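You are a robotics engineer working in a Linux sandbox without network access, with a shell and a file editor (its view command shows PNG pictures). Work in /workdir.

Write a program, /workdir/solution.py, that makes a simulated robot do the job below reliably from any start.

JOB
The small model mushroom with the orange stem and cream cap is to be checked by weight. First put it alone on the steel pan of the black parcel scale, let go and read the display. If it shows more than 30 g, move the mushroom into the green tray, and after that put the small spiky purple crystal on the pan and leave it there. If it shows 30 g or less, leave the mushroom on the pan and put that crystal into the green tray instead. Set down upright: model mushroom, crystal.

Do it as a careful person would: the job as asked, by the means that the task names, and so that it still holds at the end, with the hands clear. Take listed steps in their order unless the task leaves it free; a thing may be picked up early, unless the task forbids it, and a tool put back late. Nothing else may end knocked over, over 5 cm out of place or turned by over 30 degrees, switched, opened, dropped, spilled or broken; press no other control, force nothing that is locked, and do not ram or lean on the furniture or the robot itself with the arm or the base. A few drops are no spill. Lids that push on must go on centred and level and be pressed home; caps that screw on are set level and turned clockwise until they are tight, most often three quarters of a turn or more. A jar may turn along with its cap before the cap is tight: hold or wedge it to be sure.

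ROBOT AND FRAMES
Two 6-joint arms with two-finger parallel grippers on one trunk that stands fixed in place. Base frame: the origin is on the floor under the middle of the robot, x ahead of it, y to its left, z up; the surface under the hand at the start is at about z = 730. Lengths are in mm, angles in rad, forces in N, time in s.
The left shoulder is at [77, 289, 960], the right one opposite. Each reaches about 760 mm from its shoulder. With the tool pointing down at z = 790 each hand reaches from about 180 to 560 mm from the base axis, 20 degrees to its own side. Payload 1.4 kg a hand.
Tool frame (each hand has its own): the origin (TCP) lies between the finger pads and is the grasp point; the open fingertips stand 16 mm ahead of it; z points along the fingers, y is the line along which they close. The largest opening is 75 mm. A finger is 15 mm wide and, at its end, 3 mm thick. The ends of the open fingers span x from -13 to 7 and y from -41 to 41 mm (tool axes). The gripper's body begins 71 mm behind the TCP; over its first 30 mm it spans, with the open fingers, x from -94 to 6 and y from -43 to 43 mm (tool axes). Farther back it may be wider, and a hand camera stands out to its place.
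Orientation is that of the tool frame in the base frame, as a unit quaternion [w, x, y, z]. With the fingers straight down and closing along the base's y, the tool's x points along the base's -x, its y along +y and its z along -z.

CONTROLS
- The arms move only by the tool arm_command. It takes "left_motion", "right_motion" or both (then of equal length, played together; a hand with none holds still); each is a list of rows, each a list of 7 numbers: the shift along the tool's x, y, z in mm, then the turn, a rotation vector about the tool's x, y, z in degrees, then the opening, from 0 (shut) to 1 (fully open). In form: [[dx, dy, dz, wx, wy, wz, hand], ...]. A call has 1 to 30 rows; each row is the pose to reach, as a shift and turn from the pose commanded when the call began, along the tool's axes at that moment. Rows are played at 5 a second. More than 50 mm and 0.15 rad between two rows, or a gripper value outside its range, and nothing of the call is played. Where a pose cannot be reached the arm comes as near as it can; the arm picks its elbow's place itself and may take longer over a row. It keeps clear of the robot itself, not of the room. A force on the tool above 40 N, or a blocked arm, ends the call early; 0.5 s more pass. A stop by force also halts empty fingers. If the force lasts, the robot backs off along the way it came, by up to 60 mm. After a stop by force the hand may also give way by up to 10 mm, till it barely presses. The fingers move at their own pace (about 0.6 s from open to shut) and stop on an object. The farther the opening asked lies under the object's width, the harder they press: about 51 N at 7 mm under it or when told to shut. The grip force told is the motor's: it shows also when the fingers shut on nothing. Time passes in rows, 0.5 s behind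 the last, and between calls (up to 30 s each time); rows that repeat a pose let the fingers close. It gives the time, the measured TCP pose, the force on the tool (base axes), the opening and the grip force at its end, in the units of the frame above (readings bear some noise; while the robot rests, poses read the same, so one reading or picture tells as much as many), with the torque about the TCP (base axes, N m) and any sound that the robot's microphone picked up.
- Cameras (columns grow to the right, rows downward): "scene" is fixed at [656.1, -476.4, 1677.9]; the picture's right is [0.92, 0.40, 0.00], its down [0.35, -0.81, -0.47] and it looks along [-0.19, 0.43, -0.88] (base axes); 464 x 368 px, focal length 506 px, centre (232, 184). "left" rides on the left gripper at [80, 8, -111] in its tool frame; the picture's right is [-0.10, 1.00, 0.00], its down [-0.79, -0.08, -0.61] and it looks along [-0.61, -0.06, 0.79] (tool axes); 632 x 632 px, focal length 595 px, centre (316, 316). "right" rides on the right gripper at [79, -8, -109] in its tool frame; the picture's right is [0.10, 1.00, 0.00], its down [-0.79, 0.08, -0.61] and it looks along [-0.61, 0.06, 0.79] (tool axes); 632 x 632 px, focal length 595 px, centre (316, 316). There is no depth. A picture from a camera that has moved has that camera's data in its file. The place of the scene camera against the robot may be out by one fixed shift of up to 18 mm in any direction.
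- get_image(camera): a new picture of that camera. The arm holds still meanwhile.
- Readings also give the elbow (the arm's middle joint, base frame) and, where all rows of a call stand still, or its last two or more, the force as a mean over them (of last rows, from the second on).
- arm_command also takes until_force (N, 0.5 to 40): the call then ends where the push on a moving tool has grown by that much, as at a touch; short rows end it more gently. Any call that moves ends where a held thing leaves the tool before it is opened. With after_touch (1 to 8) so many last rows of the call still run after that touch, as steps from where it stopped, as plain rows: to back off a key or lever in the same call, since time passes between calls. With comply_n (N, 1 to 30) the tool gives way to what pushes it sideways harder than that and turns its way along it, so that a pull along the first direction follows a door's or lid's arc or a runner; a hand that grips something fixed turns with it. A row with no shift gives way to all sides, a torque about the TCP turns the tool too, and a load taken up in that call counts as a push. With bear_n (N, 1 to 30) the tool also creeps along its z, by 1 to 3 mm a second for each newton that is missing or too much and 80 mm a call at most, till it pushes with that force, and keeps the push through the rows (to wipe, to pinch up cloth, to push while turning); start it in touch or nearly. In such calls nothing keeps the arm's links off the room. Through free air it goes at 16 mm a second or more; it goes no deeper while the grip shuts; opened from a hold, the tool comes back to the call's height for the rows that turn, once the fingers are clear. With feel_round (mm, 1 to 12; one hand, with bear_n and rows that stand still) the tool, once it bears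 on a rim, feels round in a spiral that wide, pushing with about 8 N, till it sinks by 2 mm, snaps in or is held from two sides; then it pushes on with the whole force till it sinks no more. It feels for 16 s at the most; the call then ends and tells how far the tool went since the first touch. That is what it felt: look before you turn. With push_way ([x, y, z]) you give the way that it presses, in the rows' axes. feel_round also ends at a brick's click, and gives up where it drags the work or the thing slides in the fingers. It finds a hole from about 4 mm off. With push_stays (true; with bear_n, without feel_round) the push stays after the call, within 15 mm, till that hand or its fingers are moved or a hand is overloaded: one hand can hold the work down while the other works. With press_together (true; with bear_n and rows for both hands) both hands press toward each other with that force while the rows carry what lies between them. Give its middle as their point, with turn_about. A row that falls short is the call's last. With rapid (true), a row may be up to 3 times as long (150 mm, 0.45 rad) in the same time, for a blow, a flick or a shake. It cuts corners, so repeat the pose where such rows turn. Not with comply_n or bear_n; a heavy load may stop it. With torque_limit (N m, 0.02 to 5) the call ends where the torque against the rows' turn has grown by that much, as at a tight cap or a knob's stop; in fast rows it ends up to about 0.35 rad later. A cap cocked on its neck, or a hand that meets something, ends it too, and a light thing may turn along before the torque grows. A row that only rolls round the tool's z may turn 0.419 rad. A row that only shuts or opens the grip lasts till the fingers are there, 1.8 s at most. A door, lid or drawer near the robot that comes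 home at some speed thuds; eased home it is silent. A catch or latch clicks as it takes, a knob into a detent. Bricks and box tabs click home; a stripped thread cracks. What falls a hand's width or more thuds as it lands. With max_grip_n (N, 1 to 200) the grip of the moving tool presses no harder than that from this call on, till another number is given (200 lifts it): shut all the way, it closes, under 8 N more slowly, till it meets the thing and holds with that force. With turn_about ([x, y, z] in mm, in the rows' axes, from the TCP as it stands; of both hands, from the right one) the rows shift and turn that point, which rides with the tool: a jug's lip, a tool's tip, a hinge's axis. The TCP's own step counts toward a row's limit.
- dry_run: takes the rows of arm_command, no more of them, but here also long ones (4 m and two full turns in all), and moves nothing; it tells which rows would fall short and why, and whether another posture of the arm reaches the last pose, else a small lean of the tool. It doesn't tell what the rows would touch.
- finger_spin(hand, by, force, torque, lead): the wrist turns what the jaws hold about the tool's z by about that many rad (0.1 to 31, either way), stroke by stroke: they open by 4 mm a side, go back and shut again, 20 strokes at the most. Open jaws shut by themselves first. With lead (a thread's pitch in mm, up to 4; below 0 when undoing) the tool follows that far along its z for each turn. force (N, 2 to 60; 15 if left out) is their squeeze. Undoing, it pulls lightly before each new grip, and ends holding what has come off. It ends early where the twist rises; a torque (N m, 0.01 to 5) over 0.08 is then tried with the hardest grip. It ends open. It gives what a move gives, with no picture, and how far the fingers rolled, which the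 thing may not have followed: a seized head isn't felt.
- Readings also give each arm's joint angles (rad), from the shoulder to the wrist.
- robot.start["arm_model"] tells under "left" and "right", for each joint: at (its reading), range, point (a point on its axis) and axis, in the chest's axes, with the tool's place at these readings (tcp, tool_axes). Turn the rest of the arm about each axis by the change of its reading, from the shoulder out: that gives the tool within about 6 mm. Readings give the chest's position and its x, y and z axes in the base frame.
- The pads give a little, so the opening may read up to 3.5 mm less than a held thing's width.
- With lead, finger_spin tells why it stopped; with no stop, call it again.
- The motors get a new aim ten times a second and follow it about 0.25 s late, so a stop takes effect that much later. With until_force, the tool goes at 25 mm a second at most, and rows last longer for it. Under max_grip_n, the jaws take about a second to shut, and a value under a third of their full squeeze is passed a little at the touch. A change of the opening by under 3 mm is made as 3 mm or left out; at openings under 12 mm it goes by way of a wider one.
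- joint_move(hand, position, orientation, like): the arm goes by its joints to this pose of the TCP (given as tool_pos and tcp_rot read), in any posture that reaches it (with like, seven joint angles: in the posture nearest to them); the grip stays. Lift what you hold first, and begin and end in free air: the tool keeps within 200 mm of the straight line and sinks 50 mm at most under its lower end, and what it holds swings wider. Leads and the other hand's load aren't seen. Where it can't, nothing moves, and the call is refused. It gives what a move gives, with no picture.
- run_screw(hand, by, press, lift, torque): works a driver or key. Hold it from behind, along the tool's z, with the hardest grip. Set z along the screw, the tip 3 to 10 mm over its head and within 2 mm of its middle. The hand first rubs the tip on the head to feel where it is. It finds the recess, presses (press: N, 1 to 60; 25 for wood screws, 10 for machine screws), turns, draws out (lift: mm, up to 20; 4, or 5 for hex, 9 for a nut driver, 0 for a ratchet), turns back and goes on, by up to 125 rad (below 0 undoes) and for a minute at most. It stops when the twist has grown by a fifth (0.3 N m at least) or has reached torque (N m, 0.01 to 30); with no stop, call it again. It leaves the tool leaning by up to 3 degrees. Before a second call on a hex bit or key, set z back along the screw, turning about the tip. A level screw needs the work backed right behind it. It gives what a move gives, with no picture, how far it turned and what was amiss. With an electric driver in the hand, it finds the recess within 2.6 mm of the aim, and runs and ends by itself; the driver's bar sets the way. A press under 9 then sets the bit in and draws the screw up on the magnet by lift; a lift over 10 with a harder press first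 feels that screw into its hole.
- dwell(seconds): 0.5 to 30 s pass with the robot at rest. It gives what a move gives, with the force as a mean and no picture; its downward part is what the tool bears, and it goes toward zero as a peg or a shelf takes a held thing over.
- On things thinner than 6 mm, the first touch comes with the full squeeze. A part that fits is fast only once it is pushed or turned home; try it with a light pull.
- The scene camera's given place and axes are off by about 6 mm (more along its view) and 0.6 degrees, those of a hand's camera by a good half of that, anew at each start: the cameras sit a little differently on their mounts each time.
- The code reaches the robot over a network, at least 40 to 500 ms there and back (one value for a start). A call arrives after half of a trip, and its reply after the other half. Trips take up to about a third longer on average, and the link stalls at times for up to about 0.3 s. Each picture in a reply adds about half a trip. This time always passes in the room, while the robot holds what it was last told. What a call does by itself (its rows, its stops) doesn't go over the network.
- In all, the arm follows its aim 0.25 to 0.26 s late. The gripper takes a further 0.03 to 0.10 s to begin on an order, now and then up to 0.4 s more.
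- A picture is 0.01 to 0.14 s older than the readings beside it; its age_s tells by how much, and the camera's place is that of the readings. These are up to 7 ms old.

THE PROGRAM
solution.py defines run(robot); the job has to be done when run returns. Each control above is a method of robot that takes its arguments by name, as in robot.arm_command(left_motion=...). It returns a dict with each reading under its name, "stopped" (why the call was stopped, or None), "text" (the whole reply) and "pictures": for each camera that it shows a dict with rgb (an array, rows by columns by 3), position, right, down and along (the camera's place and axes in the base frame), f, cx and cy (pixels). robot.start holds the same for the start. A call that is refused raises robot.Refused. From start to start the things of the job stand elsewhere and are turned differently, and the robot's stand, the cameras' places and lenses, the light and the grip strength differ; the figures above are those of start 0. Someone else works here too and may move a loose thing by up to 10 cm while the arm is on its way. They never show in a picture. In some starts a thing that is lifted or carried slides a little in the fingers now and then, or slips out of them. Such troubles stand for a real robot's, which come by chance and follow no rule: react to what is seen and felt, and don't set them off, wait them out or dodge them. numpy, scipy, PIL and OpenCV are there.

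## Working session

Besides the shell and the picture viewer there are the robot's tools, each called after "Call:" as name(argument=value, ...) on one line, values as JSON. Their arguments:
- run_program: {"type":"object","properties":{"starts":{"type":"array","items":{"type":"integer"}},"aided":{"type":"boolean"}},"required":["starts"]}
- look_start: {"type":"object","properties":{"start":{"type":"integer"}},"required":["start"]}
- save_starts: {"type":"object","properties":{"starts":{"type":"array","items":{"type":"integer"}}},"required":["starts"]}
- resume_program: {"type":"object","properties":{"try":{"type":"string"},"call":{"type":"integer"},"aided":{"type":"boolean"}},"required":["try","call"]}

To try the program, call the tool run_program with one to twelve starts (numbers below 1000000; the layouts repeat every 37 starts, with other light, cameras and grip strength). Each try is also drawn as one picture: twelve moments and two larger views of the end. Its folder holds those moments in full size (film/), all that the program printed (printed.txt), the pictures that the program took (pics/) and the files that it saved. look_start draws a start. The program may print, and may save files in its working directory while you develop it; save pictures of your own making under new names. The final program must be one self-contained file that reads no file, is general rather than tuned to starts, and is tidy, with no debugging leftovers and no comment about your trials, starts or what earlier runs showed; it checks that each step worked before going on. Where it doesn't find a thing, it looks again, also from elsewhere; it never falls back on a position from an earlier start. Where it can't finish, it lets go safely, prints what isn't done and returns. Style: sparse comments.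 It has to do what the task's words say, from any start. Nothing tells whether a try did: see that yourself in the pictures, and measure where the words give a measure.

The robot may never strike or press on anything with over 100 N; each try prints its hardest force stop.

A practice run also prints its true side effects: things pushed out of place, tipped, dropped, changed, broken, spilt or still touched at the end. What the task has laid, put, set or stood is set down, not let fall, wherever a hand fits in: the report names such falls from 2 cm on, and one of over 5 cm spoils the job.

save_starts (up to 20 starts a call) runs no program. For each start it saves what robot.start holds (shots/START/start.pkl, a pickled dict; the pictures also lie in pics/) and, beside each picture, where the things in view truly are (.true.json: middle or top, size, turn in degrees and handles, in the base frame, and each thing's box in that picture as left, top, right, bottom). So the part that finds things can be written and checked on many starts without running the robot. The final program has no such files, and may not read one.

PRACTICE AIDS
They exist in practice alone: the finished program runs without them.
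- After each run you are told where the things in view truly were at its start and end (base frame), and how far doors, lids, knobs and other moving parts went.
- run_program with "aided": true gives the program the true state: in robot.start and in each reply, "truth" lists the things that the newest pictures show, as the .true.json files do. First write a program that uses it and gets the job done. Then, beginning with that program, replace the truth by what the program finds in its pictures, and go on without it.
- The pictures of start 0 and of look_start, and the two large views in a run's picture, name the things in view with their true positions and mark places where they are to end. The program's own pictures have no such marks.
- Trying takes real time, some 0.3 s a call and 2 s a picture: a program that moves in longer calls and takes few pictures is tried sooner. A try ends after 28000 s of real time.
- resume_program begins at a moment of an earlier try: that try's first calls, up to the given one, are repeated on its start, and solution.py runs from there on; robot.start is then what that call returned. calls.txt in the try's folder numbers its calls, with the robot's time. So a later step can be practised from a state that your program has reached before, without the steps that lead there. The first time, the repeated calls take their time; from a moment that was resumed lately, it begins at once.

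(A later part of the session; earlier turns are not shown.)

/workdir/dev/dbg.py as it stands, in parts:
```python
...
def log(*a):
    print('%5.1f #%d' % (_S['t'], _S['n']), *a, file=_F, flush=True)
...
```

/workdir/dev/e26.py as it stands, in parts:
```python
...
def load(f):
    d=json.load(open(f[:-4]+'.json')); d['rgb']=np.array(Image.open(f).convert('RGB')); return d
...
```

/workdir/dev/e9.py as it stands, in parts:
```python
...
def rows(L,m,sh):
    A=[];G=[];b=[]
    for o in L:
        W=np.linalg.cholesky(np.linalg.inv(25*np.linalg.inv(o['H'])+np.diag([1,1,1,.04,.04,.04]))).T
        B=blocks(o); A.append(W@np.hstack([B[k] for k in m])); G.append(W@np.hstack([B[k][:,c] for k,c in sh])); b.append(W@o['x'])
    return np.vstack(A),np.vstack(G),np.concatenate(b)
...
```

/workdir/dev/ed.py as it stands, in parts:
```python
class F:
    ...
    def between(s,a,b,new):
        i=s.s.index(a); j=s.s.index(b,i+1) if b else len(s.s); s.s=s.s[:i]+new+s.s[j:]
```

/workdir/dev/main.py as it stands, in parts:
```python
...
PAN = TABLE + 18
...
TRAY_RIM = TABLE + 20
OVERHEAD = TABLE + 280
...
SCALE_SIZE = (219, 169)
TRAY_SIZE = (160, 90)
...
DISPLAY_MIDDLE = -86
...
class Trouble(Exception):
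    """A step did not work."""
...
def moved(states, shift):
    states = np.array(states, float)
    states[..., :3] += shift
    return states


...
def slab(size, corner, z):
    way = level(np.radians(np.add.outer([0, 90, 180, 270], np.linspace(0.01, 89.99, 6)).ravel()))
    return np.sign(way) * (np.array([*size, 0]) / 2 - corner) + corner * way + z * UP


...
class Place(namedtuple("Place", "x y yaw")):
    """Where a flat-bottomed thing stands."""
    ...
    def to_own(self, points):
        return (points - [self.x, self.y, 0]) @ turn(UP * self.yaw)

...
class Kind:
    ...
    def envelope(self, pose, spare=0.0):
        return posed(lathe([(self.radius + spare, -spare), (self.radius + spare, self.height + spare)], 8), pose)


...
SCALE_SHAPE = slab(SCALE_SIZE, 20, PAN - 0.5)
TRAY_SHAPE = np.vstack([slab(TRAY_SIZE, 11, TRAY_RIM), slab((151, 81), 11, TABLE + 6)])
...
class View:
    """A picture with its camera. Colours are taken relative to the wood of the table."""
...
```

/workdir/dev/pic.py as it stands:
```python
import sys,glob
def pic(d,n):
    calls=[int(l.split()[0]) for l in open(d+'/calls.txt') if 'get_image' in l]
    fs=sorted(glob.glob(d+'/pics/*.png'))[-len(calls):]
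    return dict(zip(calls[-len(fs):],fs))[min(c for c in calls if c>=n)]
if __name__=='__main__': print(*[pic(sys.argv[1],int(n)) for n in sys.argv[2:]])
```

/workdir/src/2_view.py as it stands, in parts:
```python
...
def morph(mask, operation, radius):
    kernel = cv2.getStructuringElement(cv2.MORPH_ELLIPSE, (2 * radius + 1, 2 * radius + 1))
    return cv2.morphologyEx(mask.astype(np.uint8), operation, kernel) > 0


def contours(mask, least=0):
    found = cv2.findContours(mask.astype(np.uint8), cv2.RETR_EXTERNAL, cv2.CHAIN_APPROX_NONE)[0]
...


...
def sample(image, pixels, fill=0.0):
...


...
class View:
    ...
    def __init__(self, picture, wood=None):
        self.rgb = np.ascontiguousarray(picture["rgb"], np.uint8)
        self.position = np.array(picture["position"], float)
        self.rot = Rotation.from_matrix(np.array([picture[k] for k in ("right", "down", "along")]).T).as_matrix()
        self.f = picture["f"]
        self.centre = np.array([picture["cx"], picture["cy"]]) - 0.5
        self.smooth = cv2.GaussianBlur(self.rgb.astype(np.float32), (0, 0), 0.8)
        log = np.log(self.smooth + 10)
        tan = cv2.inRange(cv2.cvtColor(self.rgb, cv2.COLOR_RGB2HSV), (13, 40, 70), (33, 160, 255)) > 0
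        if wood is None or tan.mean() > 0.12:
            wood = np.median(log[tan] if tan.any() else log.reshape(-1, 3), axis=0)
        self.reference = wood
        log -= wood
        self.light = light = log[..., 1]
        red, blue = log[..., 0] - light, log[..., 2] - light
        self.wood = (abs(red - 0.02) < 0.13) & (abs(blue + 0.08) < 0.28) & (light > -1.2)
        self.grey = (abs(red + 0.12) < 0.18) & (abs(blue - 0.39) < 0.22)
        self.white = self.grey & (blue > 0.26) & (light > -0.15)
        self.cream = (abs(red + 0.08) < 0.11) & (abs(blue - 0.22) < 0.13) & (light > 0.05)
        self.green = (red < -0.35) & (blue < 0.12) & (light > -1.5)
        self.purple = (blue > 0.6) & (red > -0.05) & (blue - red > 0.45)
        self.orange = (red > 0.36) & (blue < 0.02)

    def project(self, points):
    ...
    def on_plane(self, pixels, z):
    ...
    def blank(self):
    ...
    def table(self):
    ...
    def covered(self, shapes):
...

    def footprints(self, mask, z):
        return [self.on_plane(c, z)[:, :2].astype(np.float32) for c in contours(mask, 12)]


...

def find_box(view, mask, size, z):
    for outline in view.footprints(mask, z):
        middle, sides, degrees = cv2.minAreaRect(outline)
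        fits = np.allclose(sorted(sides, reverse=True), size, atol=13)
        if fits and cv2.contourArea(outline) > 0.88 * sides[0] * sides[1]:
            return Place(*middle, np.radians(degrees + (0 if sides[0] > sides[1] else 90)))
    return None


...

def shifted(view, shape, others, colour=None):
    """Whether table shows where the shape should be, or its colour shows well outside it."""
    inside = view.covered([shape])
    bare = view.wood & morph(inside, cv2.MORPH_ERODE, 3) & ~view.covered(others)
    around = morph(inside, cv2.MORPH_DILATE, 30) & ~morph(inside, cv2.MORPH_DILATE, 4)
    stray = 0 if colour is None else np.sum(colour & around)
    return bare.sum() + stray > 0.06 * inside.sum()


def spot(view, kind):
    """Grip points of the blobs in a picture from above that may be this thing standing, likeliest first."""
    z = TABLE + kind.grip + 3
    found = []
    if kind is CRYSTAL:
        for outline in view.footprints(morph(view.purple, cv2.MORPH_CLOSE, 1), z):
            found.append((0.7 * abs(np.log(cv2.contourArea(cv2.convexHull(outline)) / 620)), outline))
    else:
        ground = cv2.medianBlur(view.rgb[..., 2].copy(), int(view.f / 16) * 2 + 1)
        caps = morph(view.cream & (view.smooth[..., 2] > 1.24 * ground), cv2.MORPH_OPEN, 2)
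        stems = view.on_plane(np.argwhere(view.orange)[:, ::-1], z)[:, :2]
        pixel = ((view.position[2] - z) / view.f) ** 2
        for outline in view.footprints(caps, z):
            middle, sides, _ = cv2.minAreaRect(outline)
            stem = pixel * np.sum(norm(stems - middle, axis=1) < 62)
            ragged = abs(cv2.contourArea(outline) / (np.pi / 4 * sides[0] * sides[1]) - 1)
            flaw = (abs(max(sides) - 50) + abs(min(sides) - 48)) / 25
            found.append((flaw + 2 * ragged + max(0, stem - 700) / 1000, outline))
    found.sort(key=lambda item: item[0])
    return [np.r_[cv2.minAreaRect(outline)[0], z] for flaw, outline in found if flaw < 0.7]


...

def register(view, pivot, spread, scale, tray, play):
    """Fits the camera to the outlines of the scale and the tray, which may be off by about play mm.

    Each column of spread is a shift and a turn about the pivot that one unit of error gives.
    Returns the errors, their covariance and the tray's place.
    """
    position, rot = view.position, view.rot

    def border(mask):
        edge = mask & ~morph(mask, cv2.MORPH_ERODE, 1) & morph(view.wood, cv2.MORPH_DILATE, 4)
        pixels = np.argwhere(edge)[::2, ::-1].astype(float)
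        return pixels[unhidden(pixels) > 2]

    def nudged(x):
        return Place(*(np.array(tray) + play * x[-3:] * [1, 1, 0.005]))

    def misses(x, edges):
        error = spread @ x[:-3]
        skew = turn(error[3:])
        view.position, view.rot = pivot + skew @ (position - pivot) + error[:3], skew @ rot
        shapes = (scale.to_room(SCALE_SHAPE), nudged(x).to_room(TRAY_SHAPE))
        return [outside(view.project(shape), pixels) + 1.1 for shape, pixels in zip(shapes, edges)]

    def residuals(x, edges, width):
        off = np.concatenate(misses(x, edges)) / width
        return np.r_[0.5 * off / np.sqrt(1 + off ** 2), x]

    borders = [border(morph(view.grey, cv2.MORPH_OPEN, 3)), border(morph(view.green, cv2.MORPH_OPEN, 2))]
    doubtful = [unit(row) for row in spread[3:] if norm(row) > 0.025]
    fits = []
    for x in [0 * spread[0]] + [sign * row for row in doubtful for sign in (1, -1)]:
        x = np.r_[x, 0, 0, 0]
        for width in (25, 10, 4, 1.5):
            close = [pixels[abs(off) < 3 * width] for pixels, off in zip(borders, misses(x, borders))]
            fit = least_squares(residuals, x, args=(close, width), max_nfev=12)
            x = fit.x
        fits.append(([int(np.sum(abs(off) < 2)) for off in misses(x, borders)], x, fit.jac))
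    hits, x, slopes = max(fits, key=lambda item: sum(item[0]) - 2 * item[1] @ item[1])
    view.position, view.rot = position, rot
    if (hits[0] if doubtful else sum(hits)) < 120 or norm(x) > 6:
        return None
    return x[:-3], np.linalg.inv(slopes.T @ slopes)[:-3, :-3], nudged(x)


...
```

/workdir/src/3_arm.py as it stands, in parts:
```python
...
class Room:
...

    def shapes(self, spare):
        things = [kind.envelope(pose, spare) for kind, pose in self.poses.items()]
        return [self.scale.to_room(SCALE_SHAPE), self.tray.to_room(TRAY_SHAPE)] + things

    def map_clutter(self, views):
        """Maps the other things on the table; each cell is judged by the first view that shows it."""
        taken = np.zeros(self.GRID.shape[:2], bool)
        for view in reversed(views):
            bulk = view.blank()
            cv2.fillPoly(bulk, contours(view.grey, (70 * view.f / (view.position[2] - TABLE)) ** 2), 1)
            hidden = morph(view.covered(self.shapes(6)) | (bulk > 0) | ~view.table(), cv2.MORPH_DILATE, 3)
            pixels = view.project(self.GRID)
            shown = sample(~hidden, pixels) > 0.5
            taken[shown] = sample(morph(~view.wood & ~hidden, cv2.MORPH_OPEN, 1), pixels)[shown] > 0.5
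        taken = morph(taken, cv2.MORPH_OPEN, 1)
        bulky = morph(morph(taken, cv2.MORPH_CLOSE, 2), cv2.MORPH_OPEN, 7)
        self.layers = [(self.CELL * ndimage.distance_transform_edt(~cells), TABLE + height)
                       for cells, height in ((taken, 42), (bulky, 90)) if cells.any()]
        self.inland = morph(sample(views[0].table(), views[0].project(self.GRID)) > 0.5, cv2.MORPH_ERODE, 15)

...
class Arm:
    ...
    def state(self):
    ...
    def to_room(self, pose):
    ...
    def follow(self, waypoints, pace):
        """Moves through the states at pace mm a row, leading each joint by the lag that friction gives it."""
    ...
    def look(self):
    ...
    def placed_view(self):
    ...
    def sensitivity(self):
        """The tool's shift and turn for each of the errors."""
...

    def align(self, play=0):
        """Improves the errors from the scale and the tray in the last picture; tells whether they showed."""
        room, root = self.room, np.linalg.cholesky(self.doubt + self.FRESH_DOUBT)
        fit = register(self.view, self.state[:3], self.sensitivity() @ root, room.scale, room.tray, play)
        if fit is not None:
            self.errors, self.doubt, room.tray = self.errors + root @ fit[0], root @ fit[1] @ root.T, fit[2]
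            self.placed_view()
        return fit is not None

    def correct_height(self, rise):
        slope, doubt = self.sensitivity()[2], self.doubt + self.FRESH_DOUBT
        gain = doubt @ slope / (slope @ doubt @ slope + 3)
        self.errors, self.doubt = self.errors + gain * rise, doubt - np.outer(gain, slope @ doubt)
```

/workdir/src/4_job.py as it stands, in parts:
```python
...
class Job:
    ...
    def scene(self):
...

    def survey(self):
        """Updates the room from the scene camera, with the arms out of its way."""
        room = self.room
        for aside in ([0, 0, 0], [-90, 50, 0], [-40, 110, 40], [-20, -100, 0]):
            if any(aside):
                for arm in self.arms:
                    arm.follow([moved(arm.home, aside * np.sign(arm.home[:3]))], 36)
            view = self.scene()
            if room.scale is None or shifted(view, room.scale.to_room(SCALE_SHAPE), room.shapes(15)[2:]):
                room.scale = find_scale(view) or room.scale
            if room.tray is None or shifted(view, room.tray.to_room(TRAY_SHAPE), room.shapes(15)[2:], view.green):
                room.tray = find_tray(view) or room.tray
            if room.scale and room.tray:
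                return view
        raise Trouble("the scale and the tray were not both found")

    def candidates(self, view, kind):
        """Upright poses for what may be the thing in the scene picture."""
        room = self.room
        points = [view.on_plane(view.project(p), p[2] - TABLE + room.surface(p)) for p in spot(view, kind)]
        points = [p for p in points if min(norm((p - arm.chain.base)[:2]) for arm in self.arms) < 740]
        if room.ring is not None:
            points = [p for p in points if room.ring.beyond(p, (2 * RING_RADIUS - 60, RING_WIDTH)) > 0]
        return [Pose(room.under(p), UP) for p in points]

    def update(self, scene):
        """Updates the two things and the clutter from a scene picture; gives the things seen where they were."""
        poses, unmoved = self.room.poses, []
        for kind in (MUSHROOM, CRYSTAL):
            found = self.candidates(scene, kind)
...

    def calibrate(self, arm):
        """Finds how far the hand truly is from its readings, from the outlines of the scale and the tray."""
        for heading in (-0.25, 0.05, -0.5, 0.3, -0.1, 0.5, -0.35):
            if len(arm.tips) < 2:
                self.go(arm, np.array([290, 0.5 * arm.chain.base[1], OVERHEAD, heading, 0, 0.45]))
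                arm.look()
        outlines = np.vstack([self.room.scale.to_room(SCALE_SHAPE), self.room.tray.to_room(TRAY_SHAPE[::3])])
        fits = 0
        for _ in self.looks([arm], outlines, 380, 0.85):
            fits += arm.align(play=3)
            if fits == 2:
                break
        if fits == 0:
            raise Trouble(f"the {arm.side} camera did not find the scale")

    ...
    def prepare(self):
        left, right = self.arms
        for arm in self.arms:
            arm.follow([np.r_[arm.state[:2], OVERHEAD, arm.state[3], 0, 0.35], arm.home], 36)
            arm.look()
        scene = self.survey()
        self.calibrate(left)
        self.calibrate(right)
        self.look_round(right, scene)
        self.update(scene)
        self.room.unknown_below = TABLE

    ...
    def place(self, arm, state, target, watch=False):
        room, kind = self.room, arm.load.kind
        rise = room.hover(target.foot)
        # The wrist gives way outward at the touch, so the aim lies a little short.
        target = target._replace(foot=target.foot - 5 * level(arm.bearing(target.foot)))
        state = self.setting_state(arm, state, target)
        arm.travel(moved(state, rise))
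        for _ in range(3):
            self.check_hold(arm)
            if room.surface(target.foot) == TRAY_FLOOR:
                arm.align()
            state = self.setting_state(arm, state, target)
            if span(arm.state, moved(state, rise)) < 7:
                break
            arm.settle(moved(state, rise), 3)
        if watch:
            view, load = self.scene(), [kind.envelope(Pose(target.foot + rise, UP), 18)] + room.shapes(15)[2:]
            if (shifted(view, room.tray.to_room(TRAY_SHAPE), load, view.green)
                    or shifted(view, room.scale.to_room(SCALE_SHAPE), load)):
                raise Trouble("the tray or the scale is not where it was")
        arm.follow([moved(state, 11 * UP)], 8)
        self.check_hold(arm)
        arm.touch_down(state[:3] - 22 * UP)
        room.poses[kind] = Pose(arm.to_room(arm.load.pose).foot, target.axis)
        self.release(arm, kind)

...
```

View /tmp/a.png

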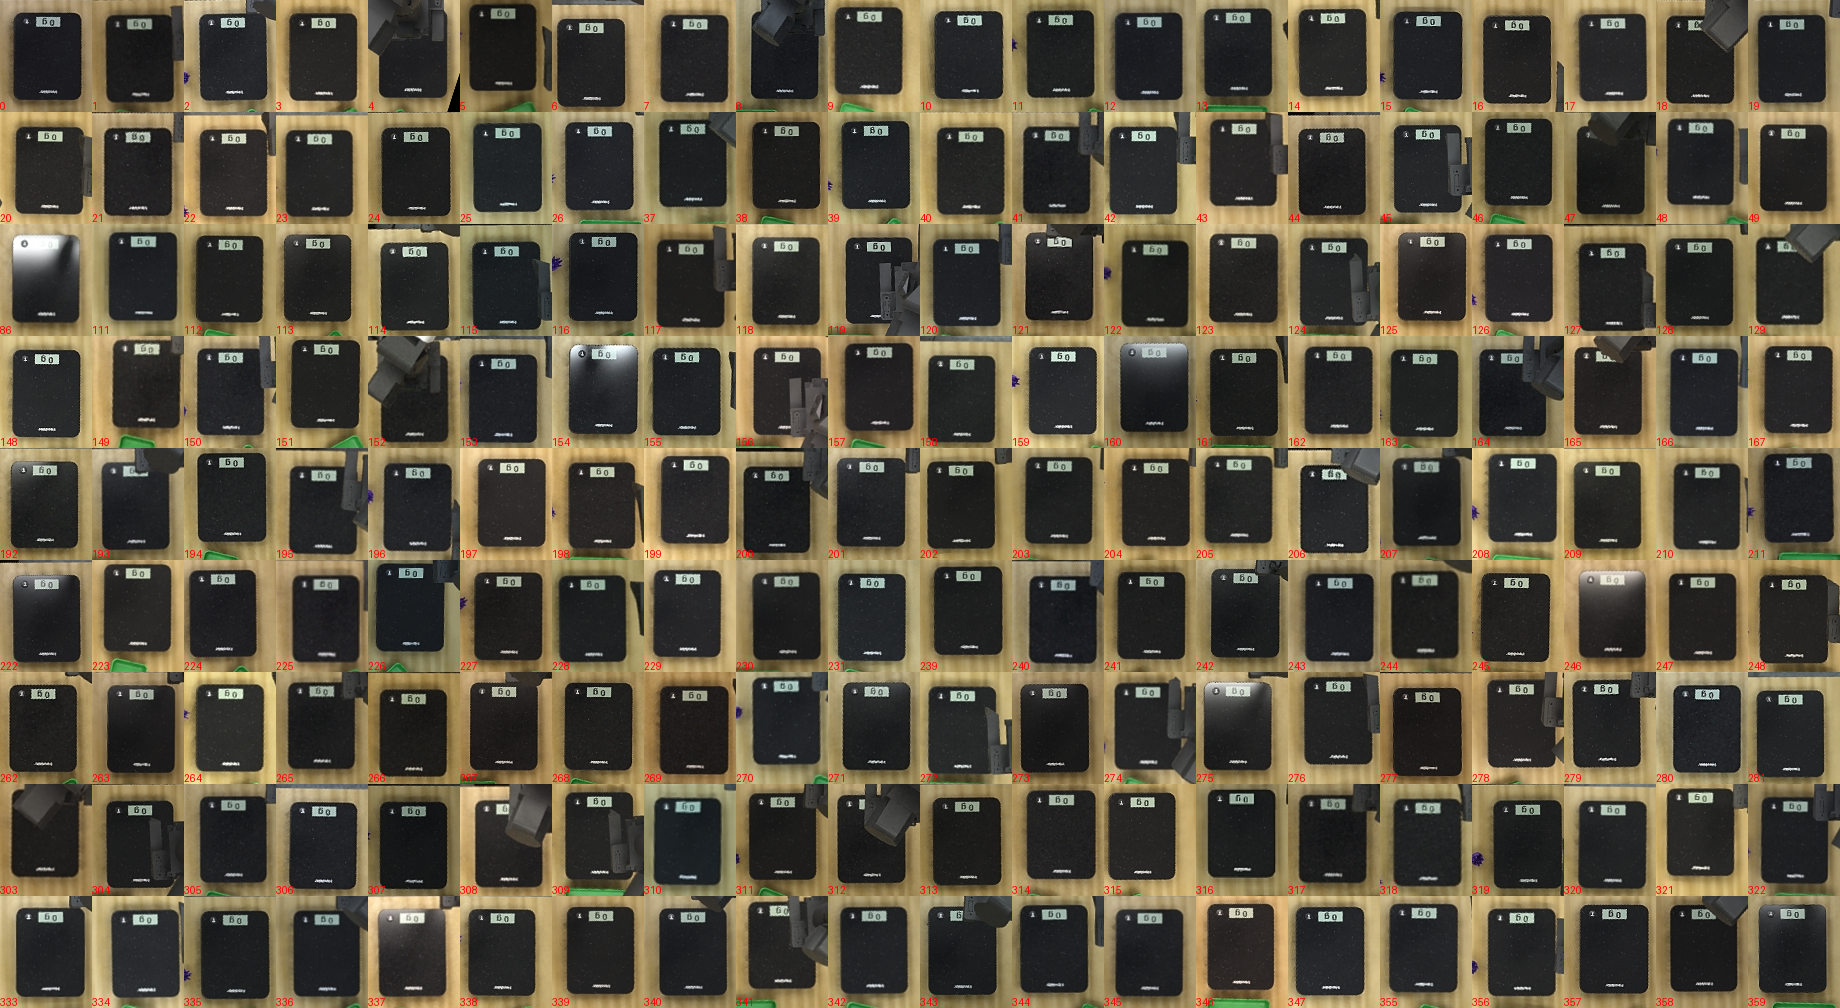

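View /tmp/b.png

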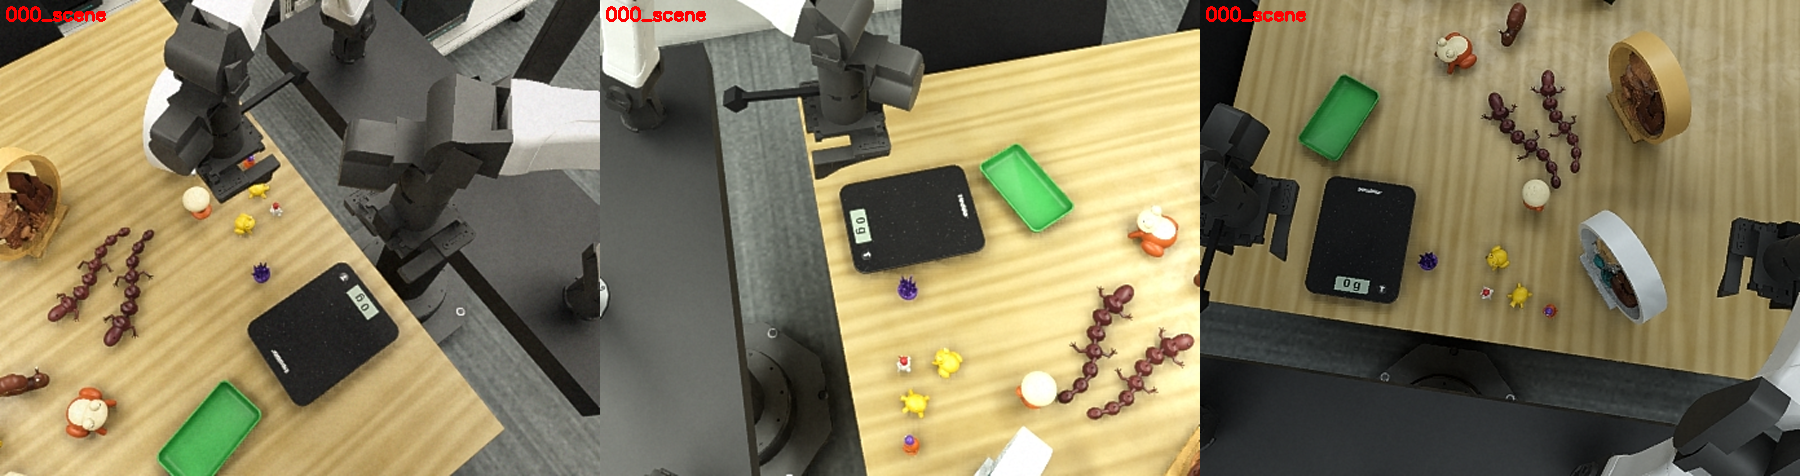

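```bash
cd /workdir && cat > dev/e32.py <<'E'
from e26 import *
F=sorted(glob.glob('shots/*/pics/000_scene.png'),key=lambda f:int(f.split('/')[1]))
M={}; rows=[]
for f in F:
    v=View(load(f)); T={t['name']:t for t in json.load(open(f[:-4]+'.true.json'))['things']}
    n=int(f.split('/')[1]); H,W=v.light.shape
    for k in ('parcel scale','finished parts tray','model mushroom','model crystal'):
        if k not in T: print(n,'missing',k); continue
        b=T[k]['box']; M.setdefault(k,[]).append((min(b[0],b[1],W-b[2],H-b[3]),n))
    b=T['model mushroom']['box']
    ground = cv2.medianBlur(v.rgb[..., 2].copy(), int(v.f / 16) * 2 + 1)
    sub=cv2.blur(v.smooth,(9,9))[b[1]:b[3],b[0]:b[2]]; i,j=np.unravel_index(sub[...,2].argmax(),sub.shape[:2])
    c=sub[i,j]; g=ground[b[1]+i,b[0]+j]; l=np.log(c+10)-v.reference
    rows.append((c[2]/g,n,c,g,np.exp(v.reference)-10,100*np.array([l[1],l[0]-l[1],l[2]-l[1]])))
for k in M: print(k,sorted(M[k])[:10])
rows.sort(key=lambda r:r[0])
for r in rows[:14]: print('%.2f'%r[0],*r[1:])
print(sorted((int(r[4][1]),r[1]) for r in rows)[-8:],sorted((int(r[4][1]),r[1]) for r in rows)[:5])
A=np.array([r[5] for r in rows]); print(np.percentile(A,[3,5,50,95,97],axis=0))
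E
python3 dev/e32.py
```

```text
parcel scale [(10, 4), (22, 1), (29, 152), (29, 195), (35, 279), (36, 119), (46, 48), (50, 150), (50, 230), (52, 45)]
finished parts tray [(0, 49), (0, 123), (3, 308), (9, 267), (12, 47), (14, 273), (15, 194), (20, 114), (20, 152), (22, 2)]
model mushroom [(30, 281), (31, 158), (33, 6), (36, 338), (38, 12), (39, 128), (39, 222), (39, 306), (40, 0), (40, 26)]
model crystal [(51, 222), (86, 223), (88, 242), (92, 0), (96, 3), (97, 347), (99, 112), (101, 228), (102, 128), (102, 243)]
1.62 124 [241.3 244.9 219.7] 136 [202.7 183.8 131.7] [ 27.4 -10.7  20.9]
1.63 17 [230.  227.5 212.1] 130 [203.1 181.9 130.9] [21.3 -9.5 24.2]
1.63 243 [235.4 228.3 206. ] 126 [174.5 157.4 118.7] [35.3 -6.8 16.5]
1.65 334 [254.5 251.5 229.1] 139 [211.7 193.7 143.4] [25.  -7.4 19.3]
1.65 198 [253.9 246.9 211. ] 128 [214.2 182.8 123.5] [ 28.7 -12.4  21.7]
1.65 3 [254.5 253.8 217.9] 132 [216.5 185.8 127.9] [ 29.8 -14.3  20.4]
1.66 16 [244.4 231.1 197.6] 119 [196.9 170.4 119.2] [29.  -8.3 18.4]
1.67 272 [254.5 254.4 228.7] 137 [206.7 187.3 132. ] [29.3 -9.3 22.7]
1.68 86 [243.4 234.4 196.5] 117 [187.8 165.2 112.3] [33.3 -8.5 19.1]
1.68 278 [254.2 248.  210. ] 125 [211.2 179.  123.6] [ 31.1 -13.3  18.7]
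1.70 309 [254.3 253.5 210.9] 124 [207.9 181.6 122.6] [ 31.8 -12.5  19.2]
1.70 127 [232.9 224.3 189.2] 111 [184.  163.2 114.7] [30.2 -7.8 16.6]
1.70 43 [254.4 252.1 219.9] 129 [216.  187.2 131.6] [ 28.5 -12.8  20. ]
1.71 156 [222.4 193.7 155.9] 91 [211.9 177.4 123.7] [ 8.3 -3.7 13.2]
[(195, 206), (198, 337), (199, 22), (201, 42), (201, 199), (201, 208), (206, 159), (215, 264)] [(132, 307), (133, 273), (136, 1), (137, 5), (137, 47)]
[[ 21.6 -14.4  16.1]
 [ 23.  -13.3  16.4]
 [ 32.8  -8.7  19.6]
 [ 37.8  -7.4  25.8]
 [ 38.3  -6.9  28.7]]
```

```bash
cd /workdir && cat >> dev/e32.py <<'E'
print()
for r in sorted(rows,key=lambda r:-r[5][2])[:10]: print('%.2f'%r[0],*r[1:])
for r in sorted(rows,key=lambda r:-r[4][1])[:5]: print('%.2f'%r[0],*r[1:])
ims=[]
for n in (264,159,307,86,154,337,49):
    v=View(load(f'shots/{n}/pics/000_scene.png'))
    m=np.zeros_like(v.rgb); m[v.wood]=(120,80,0); m[v.grey]=(100,100,100); m[v.white]=(200,200,255); m[v.cream]=(255,255,0); m[v.green]=(0,200,0); m[v.purple]=(200,0,200); m[v.orange]=(255,0,0)
    ims.append(m)
ims.append(0*m)
Image.fromarray(np.vstack([np.hstack(ims[:4]),np.hstack(ims[4:])])).save('/tmp/a.png')
E
python3 dev/e32.py | tail -16
```

```text
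1.79 264 [254.5 254.4 251.7] 141 [237.6 215.2 143.5] [16.  -9.4 37.3]
1.91 199 [254.  254.  245.8] 129 [234.5 201.5 139.1] [ 22.2 -14.5  31.8]
1.78 208 [254.7 254.7 247.1] 139 [226.5 201.2 141.7] [ 22.6 -11.4  30.1]
1.82 42 [254.2 254.5 245.4] 135 [216.5 201.8 142.4] [22.2 -6.8 29.4]
1.88 14 [254.7 254.7 234.9] 125 [223.  195.5 132.4] [ 25.3 -12.6  28.9]
1.76 159 [254.7 254.7 246.4] 140 [225.4 206.1 146.9] [20.3 -8.6 28.8]
1.83 22 [254.5 254.4 234. ] 128 [234.5 199.9 135.7] [ 23.1 -15.2  28.5]
1.83 9 [248.4 248.4 227.3] 124 [208.4 184.4 125.9] [ 28.5 -11.7  27.3]
1.82 346 [254.7 245.1 218.1] 120 [225.2 183.8 122.4] [ 27.5 -15.7  26.9]
1.88 148 [254.6 254.6 235. ] 125 [212.9 192.  134.6] [27.  -9.8 25.7]
1.79 264 [254.5 254.4 251.7] 141 [237.6 215.2 143.5] [16.  -9.4 37.3]
1.76 159 [254.7 254.7 246.4] 140 [225.4 206.1 146.9] [20.3 -8.6 28.8]
1.82 42 [254.2 254.5 245.4] 135 [216.5 201.8 142.4] [22.2 -6.8 29.4]
1.91 199 [254.  254.  245.8] 129 [234.5 201.5 139.1] [ 22.2 -14.5  31.8]
1.78 208 [254.7 254.7 247.1] 139 [226.5 201.2 141.7] [ 22.6 -11.4  30.1]
```

View /tmp/a.png

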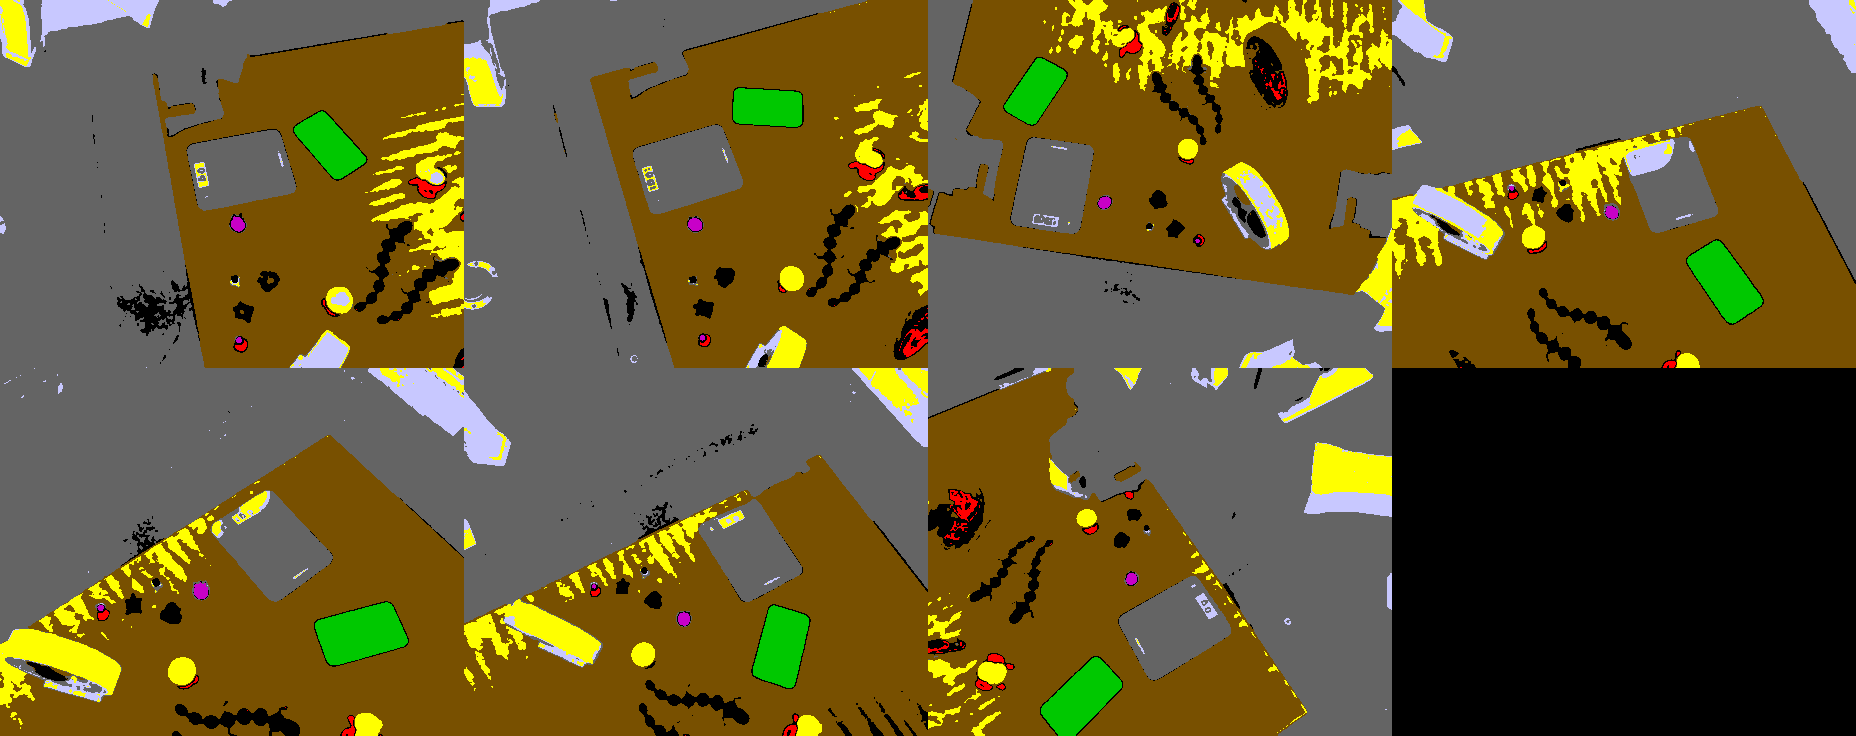

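```bash
cd /workdir && cp -r src dev/src_v4 && python3 - <<'E'
import sys; sys.path.insert(0,'dev')
from ed import F
with F('src/2_view.py') as f:
    f.between("def find_box(", "def shifted(", '''def find_box(view, mask, size, z, tolerance):
    """Place of the box that a patch of the mask shows; a part of it may lie outside the picture."""
    for outline in contours(mask, 400):
        middle, sides, degrees = cv2.minAreaRect(np.float32(view.on_plane(outline, z)[:, :2]))
        place = Place(*middle, np.radians(degrees + (0 if sides[0] > sides[1] else 90)))
        missing = np.subtract(size, sorted(sides, reverse=True))
        cut = outline[np.any((outline == 0) | (outline + 1 == mask.shape[::-1]), axis=1)]
        if len(cut):
            way = np.sign(place.to_own(view.on_plane(cut.mean(axis=0), z)))
            place = Place(*place.to_room(way * np.r_[np.maximum(missing, 0), 0] / 2)[:2], place.yaw)
            missing = np.minimum(missing, 0)
        patch, drawn = cv2.fillPoly(view.blank(), [outline], 1) > 0, view.covered([place.to_room(slab(size, 15, z))])
        if abs(missing).max() < tolerance and np.sum(patch ^ drawn) < tolerance / size[1] * patch.sum():
            return place
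    return None


def find_tray(view, tolerance=13):
    return find_box(view, morph(view.green, cv2.MORPH_CLOSE, 1), TRAY_SIZE, TRAY_RIM - 4, tolerance)


def find_scale(view, tolerance=13):
    """Place of the scale, which is dark unless it mirrors a lamp. Its x axis points away from the display."""
    grey = view.grey & morph(view.table(), cv2.MORPH_ERODE, 2)
    window = slab((16, 50), 7, PAN) + [DISPLAY_MIDDLE, 0, 0]
    for mask in (grey & (view.light < -0.5), grey & ~view.wood, grey):
        mask = morph(ndimage.binary_fill_holes(morph(mask, cv2.MORPH_CLOSE, 1)), cv2.MORPH_OPEN, 5)
        place = find_box(view, mask, SCALE_SIZE, PAN, tolerance)
        if place is not None:
            near_end_first = sorted((place, place._replace(yaw=place.yaw - np.pi)), key=lambda p: -np.cos(p.yaw))
            return max(near_end_first, key=lambda p: view.lit(p.to_room(window)))
    return None


''')
    f.r('''def register(view, pivot, spread, scale, tray, play):
    """Fits the camera to the outlines of the scale and the tray, which may be off by about play mm.

    Each column of spread is a shift and a turn about the pivot that one unit of error gives.
    Returns the errors, their covariance and the tray's place.
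''','''def register(view, pivot, spread, places, plays):
    """Fits the camera to the outlines of the scale and the tray, whose places may be off by about plays mm.

    Each column of spread is a shift and a turn about the pivot that one unit of error gives.
    Returns the errors, their covariance and the two places.
''')
    f.r('''        return Place(*(np.array(tray) + play * x[-3:] * [1, 1, 0.005]))''','''        return [Place(*row) for row in places + np.outer(plays, [1, 1, 0.005]) * x[-6:].reshape(2, 3)]''')
    f.r("error = spread @ x[:-3]","error = spread @ x[:-6]")
    f.r("shapes = (scale.to_room(SCALE_SHAPE), nudged(x).to_room(TRAY_SHAPE))","shapes = map(Place.to_room, nudged(x), (SCALE_SHAPE, TRAY_SHAPE))")
    f.r("x = np.r_[x, 0, 0, 0]","x = np.r_[x, np.zeros(6)]")
    f.r("return x[:-3], np.linalg.inv(slopes.T @ slopes)[:-3, :-3], nudged(x)","return x[:-6], np.linalg.inv(slopes.T @ slopes)[:-6, :-6], nudged(x)")
    f.r('''        self.cream = (abs(red + 0.08) < 0.11) & (abs(blue - 0.22) < 0.13) & (light > 0.05)
''','''        self.cream = (abs(red + 0.08) < 0.11) & (abs(blue - 0.22) < 0.13) & (light > 0.05)
        self.burnt_out = self.smooth[..., 1] > 250
''')
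    f.r("caps = morph(view.cream & (view.smooth","caps = morph((view.cream | view.burnt_out) & (view.smooth")
    f.r('''    def footprints(self''','''    def lit(self, points):
        return sample(self.light, self.project(points)[None], -2).mean() > -0.7

    def footprints(self''')
with F('src/3_arm.py') as f:
    f.r('''    def shapes(self, spare):
        things = [kind.envelope(pose, spare) for kind, pose in self.poses.items()]
        return [self.scale.to_room(SCALE_SHAPE), self.tray.to_room(TRAY_SHAPE)] + things
''','''    def things(self, spare):
        return [kind.envelope(pose, spare) for kind, pose in self.poses.items()]
''')
    f.r('''        taken = np.zeros(self.GRID.shape[:2], bool)
''','''        taken = np.zeros(self.GRID.shape[:2], bool)
        known = [self.scale.to_room(SCALE_SHAPE), self.tray.to_room(TRAY_SHAPE), *self.things(6)]
''')
    f.r("view.covered(self.shapes(6))","view.covered(known)")
    f.between("    def align(self","    def correct_height",'''    def align(self, plays=(0, 0)):
        """Improves the errors from the scale and the tray in the last picture; tells whether they showed."""
        room, root = self.room, np.linalg.cholesky(self.doubt + self.FRESH_DOUBT)
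        fit = register(self.view, self.state[:3], self.sensitivity() @ root, (room.scale, room.tray), plays)
        if fit is not None:
            self.errors, self.doubt = self.errors + root @ fit[0], root @ fit[1] @ root.T
            room.scale, room.tray = fit[2]
            self.placed_view()
        return fit is not None

''')
with F('src/4_job.py') as f:
    f.between("    def survey(self","    def candidates",'''    def survey(self):
        """Updates the places of the scale and the tray from the scene camera, with the arms out of its way."""
        room = self.room
        for aside in ([0, 0, 0], [-90, 50, 0], [-40, 110, 40], [-20, -100, 0]):
            if any(aside):
                for arm in self.arms:
                    arm.follow([moved(arm.home, aside * np.sign(arm.home[:3]))], 36)
            view = self.scene()
            if room.scale is None or shifted(view, room.scale.to_room(SCALE_SHAPE), room.things(15)):
                room.scale = find_scale(view) or room.scale
            if room.tray is None or shifted(view, room.tray.to_room(TRAY_SHAPE), room.things(15), view.green):
                room.tray = find_tray(view) or room.tray
            if room.scale and room.tray:
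                break
        return view

    def scout(self, arm):
        """Seeks the scale or the tray by hand camera if still missing; gives how far each may be off."""
        room = self.room
        plays = (0 if room.scale else 25, 3 if room.tray else 25)
        for (x, tilt), y in product(((300, 0.1), (480, 0.3), (400, 0.15)), (100, 220, -20)):
            if room.scale and room.tray:
                return plays
            arm.follow([np.array([x, y, OVERHEAD, 0, 0, tilt])], 36)
            view = arm.look()
            room.scale, room.tray = room.scale or find_scale(view, 30), room.tray or find_tray(view, 30)
        raise Trouble("the scale and the tray were not both found")

''')
    f.r("def calibrate(self, arm):","def calibrate(self, arm, plays):")
    f.r("arm.align(play=3)","arm.align(plays)")
    f.r('''        self.calibrate(left)
        self.calibrate(right)
''','''        plays = self.scout(left)
        self.calibrate(left, plays)
        self.calibrate(right, plays)
''')
    f.r("+ room.shapes(15)[2:]","+ room.things(15)")
E
grep -n "shapes(" src/*.py; python3 dev/build.py && python3 dev/e30.py | grep -v "\['NOSCALE'\]"; python3 dev/e30.py | grep "\['NOSCALE'\]" | cut -d' ' -f1 | tr '\n' ' '; cat dev/build.py; cat dev/ed.py
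```

```text
45 8 ['NOSCALE', 'NO model mushroom']
119 8 ['NOSCALE', 'NO model mushroom']
156 8 ['NOSCALE', 'NO model mushroom']
201 16 ['scale err [  -6.9 -518.    37.7]']
307 11 ['NOSCALE', 'WRONG model mushroom [[ 369. -392.  778.]\n [ 536. -165.  778.]]']
341 8 ['NOSCALE', 'NO model mushroom', 'NO model crystal']
180 [-90.0]
[2.5 8.6 0.5] [ 1.8 56.5  4.2] [  7.  510.8  37.7]
1 2 4 5 8 9 11 14 17 18 20 21 22 23 37 40 41 42 43 44 46 47 48 49 112 115 117 120 121 122 124 127 129 149 150 152 158 164 165 193 195 196 198 200 203 206 207 209 210 223 225 226 228 229 240 242 244 247 248 264 265 266 267 270 272 274 276 278 279 303 304 305 306 308 309 310 311 312 315 316 317 318 319 321 322 333 336 338 339 340 342 343 346 356 358 import glob,sys
s=''.join(open(f).read() for f in sorted(glob.glob('/workdir/src/*.py'))).replace('@GLYPHS@',open('/workdir/dev/glyphs.txt').read()).rstrip()+'\n'
open('/workdir/dev/main.py','w').write(s)
for a in sys.argv[1:]:
    if a!='final': s+='\n\n'+open(f'/workdir/dev/{a}.py').read()
if sys.argv[1:]: open('/workdir/solution.py','w').write(s)
class F:
    def __init__(s,p): s.p='/workdir/'+p; s.s=open(s.p).read()
    def __enter__(s): return s
    def __exit__(s,t,*a):
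        if t is None: open(s.p,'w').write(s.s)
    def r(s,a,b):
        assert s.s.count(a)==1,(s.s.count(a),a); s.s=s.s.replace(a,b)
    def between(s,a,b,new):
        i=s.s.index(a); j=s.s.index(b,i+1) if b else len(s.s); s.s=s.s[:i]+new+s.s[j:]
```

```bash
cd /workdir && python3 - <<'E'
import sys; sys.path.insert(0,'dev')
from ed import F
with F('src/2_view.py') as f:
    f.r('''        if len(cut):
            way = np.sign(place.to_own(view.on_plane(cut.mean(axis=0), z)))
            place = Place(*place.to_room(way * np.r_[np.maximum(missing, 0), 0] / 2)[:2], place.yaw)
            missing = np.minimum(missing, 0)
''','''        if len(cut) and 0 < missing[0] < 0.4 * size[0]:
            way = np.sign(place.to_own(view.on_plane(cut.mean(axis=0), z))[0])
            place = Place(*place.to_room([way * missing[0] / 2, 0, 0])[:2], place.yaw)
            missing[0] = 0
''')
    f.r("tolerance / size[1] * patch.sum()","tolerance / 80 * patch.sum()")
    f.r("a part of it may lie outside","one end of it may lie outside")
E
python3 dev/build.py && python3 dev/e30.py > /tmp/o; grep -v "\['NOSCALE'\]" /tmp/o; grep "\['NOSCALE'\]" /tmp/o| cut -d' ' -f1 | tr '\n' ' '; cat dev/dbg.py
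```

```text
45 8 ['NOSCALE', 'NO model mushroom']
119 8 ['NOSCALE', 'NO model mushroom']
156 8 ['NOSCALE', 'NO model mushroom']
307 11 ['WRONG model mushroom [[ 369. -392.  778.]\n [ 536. -165.  778.]]']
341 8 ['NOSCALE', 'NO model mushroom', 'NO model crystal']
180 [-90.0]
[1.8 2.1 0. ] [1.9 1.7 0.4] [7.  6.3 1. ]
1 2 4 8 18 20 22 37 41 42 43 47 115 117 120 121 124 127 129 149 150 152 164 165 193 195 196 198 200 201 206 207 226 240 242 248 265 267 270 272 274 276 278 279 303 304 308 309 311 312 317 318 319 321 322 333 336 340 343 356 358 # ---- development wrapper
import pickle, time, traceback
np.set_printoptions(precision=1, suppress=True, linewidth=200)
_F = None; _T = {}; _S = dict(t=0, n=0, pic=0)
def log(*a):
    print('%5.1f #%d' % (_S['t'], _S['n']), *a, file=_F, flush=True)
def st(s): return np.r_[s[:3], np.degrees(s[3:])]
def ps(p): return None if p is None else (p.foot, np.degrees(p.axis[:2]))
def tru(k):
    t = _T.get('model ' + k.name); return t and (t['centre'], t['tilt'], t.get('yaw'))
class _Spy:
    def __init__(s, r): s.r = r; s.start = r.start; s.Refused = r.Refused; s.note(r.start)
    def note(s, r):
        _S['t'] = r.get('time_s', _S['t'])
        for t in (r.get('truth') or [])[::-1]:
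            o = _T.get(t['name']); _T[t['name']] = t
            if o and 'centre' in t and t['name'] not in ('model mushroom', 'model crystal', 'jointed lizard') and 130 > norm(np.subtract(o['centre'], t['centre'])) > 0.9: log('MOVED', t['name'], o['centre'], t['centre'])
        return r
    def arm_command(s, **k):
        _S['n'] += 1; r = s.note(s.r.arm_command(**k))
        if r['stopped']: log('STOPPED', r['stopped'])
        if 'hear' in r['text'] or 'sound' in r['text']: log('SOUND', [l for l in r['text'].splitlines() if 'hear' in l or 'sound' in l])
        return r
    def get_image(s, **k):
        _S['n'] += 1; return s.note(s.r.get_image(**k))
def _wrap(owner, name, fmt):
    f = owner[name] if isinstance(owner, dict) else getattr(owner, name)
    def g(*a, **k):
        try: r = f(*a, **k)
        except Trouble as e:
            log(name, 'TROUBLE', e); raise
        log(name, *fmt(r, *a, **k)); return r
    if isinstance(owner, dict): owner[name] = g
    else: setattr(owner, name, g)
G = globals()
_wrap(Arm, 'follow', lambda r, a, w, p: (a.side[0], 'to', st(w[-1]), 'err', st(a.state - w[-1]), 'lead', a.aim[0] - a.point, 'w', a.width))
_wrap(Arm, 'route', lambda r, a, g: (st(r[0]), st(r[1]), 'cost', a.cost(np.linspace(np.array([a.state, r[0], r[1]]), np.array(r), 16)).max(0)))
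_wrap(Arm, 'nudge', lambda r, a, d: (d, a.state[:3]))
_wrap(Arm, 'grip', lambda r, a, o: (o, a.width, a.state[:3]))
_wrap(Job, 'survey', lambda r, j: (np.array(j.room.scale), np.array(j.room.tray), [(_T[n]['centre'], _T[n]['yaw']) for n in ('parcel scale', 'finished parts tray') if n in _T]))
_wrap(Job, 'calibrate', lambda r, j, a: (a.side, np.array(j.room.tray), 'eye', len(a.tips), a.true_eye() - a.eye))
_al = Arm.align
def _align(a, **k):
    s = a.state; r = _al(a, **k); log('align', a.side, r, st(a.state - s), np.degrees(a.errors[:6]), a.errors[6:]); return r
Arm.align = _align
_wrap(Arm, 'correct_height', lambda r, a, d: (round(d, 1),))
_wrap(Job, 'measure', lambda r, j, v, k, e, w: (k.name, ps(r), 'exp', e.foot, 'true', tru(k)))
_wrap(Job, 'check_hold', lambda r, j, a: ('grip in tool', grip_point(*a.load[:2]), 'axis', np.degrees(frames(a.state) @ a.load[1].axis)[:2], 'foot', a.state[:3] + frames(a.state) @ a.load[1].foot, 'true', tru(a.load[0])))
_wrap(Job, 'candidates', lambda r, j, v, k: (k.name, [p.foot for p in r]))
for _n in ('pick', 'place', 'locate', 'bring'): _wrap(Job, _n, lambda *a, **k: ('ok',))
_wrap(G, 'find_ring', lambda r, *a: (r and np.array(r) * [1, 1, 57.3] - np.array(_S['job'].room.scale) * [1, 1, 0] - [0, -455, 38],))
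_wrap(G, 'read_face', lambda r, f: (r,))
_wrap(G, 'display_face', lambda r, *a: (r is not None,))
_wrap(G, 'cheapest_move', lambda r, *a: (round(r[0], 1), r[1] and (r[1].arm.side, st(r[1].pick), st(r[1].drop))))
_run = run; _Job = Job.__init__
def _init(s, r): _Job(s, r); _S['job'] = s
Job.__init__ = _init
def run(robot):
    global _F
    _F = open('log.txt', 'w'); t0 = time.process_time()
    try: _run(_Spy(robot))
    except Exception: traceback.print_exc(file=_F); print(traceback.format_exc()[-600:])
    room = _S['job'].room
    if room.layers:
        im = np.full(room.GRID.shape, 255, np.uint8)
        for (d, top), c in zip(room.layers, (120, 0)): im[d == 0] = c
        for sh in room.shapes(0) + ([room.ring.to_room(RING_SHAPE)] if room.ring else []):
            p = ((sh - room.GRID[0, 0])[:, 1::-1] / 4); cv2.polylines(im, [np.int32(p[hull(p)])], True, (0, 0, 255))
        cv2.imwrite('map.png', im[::-1, ::-1])
    log('cpu', time.process_time() - t0); _F.close()
```

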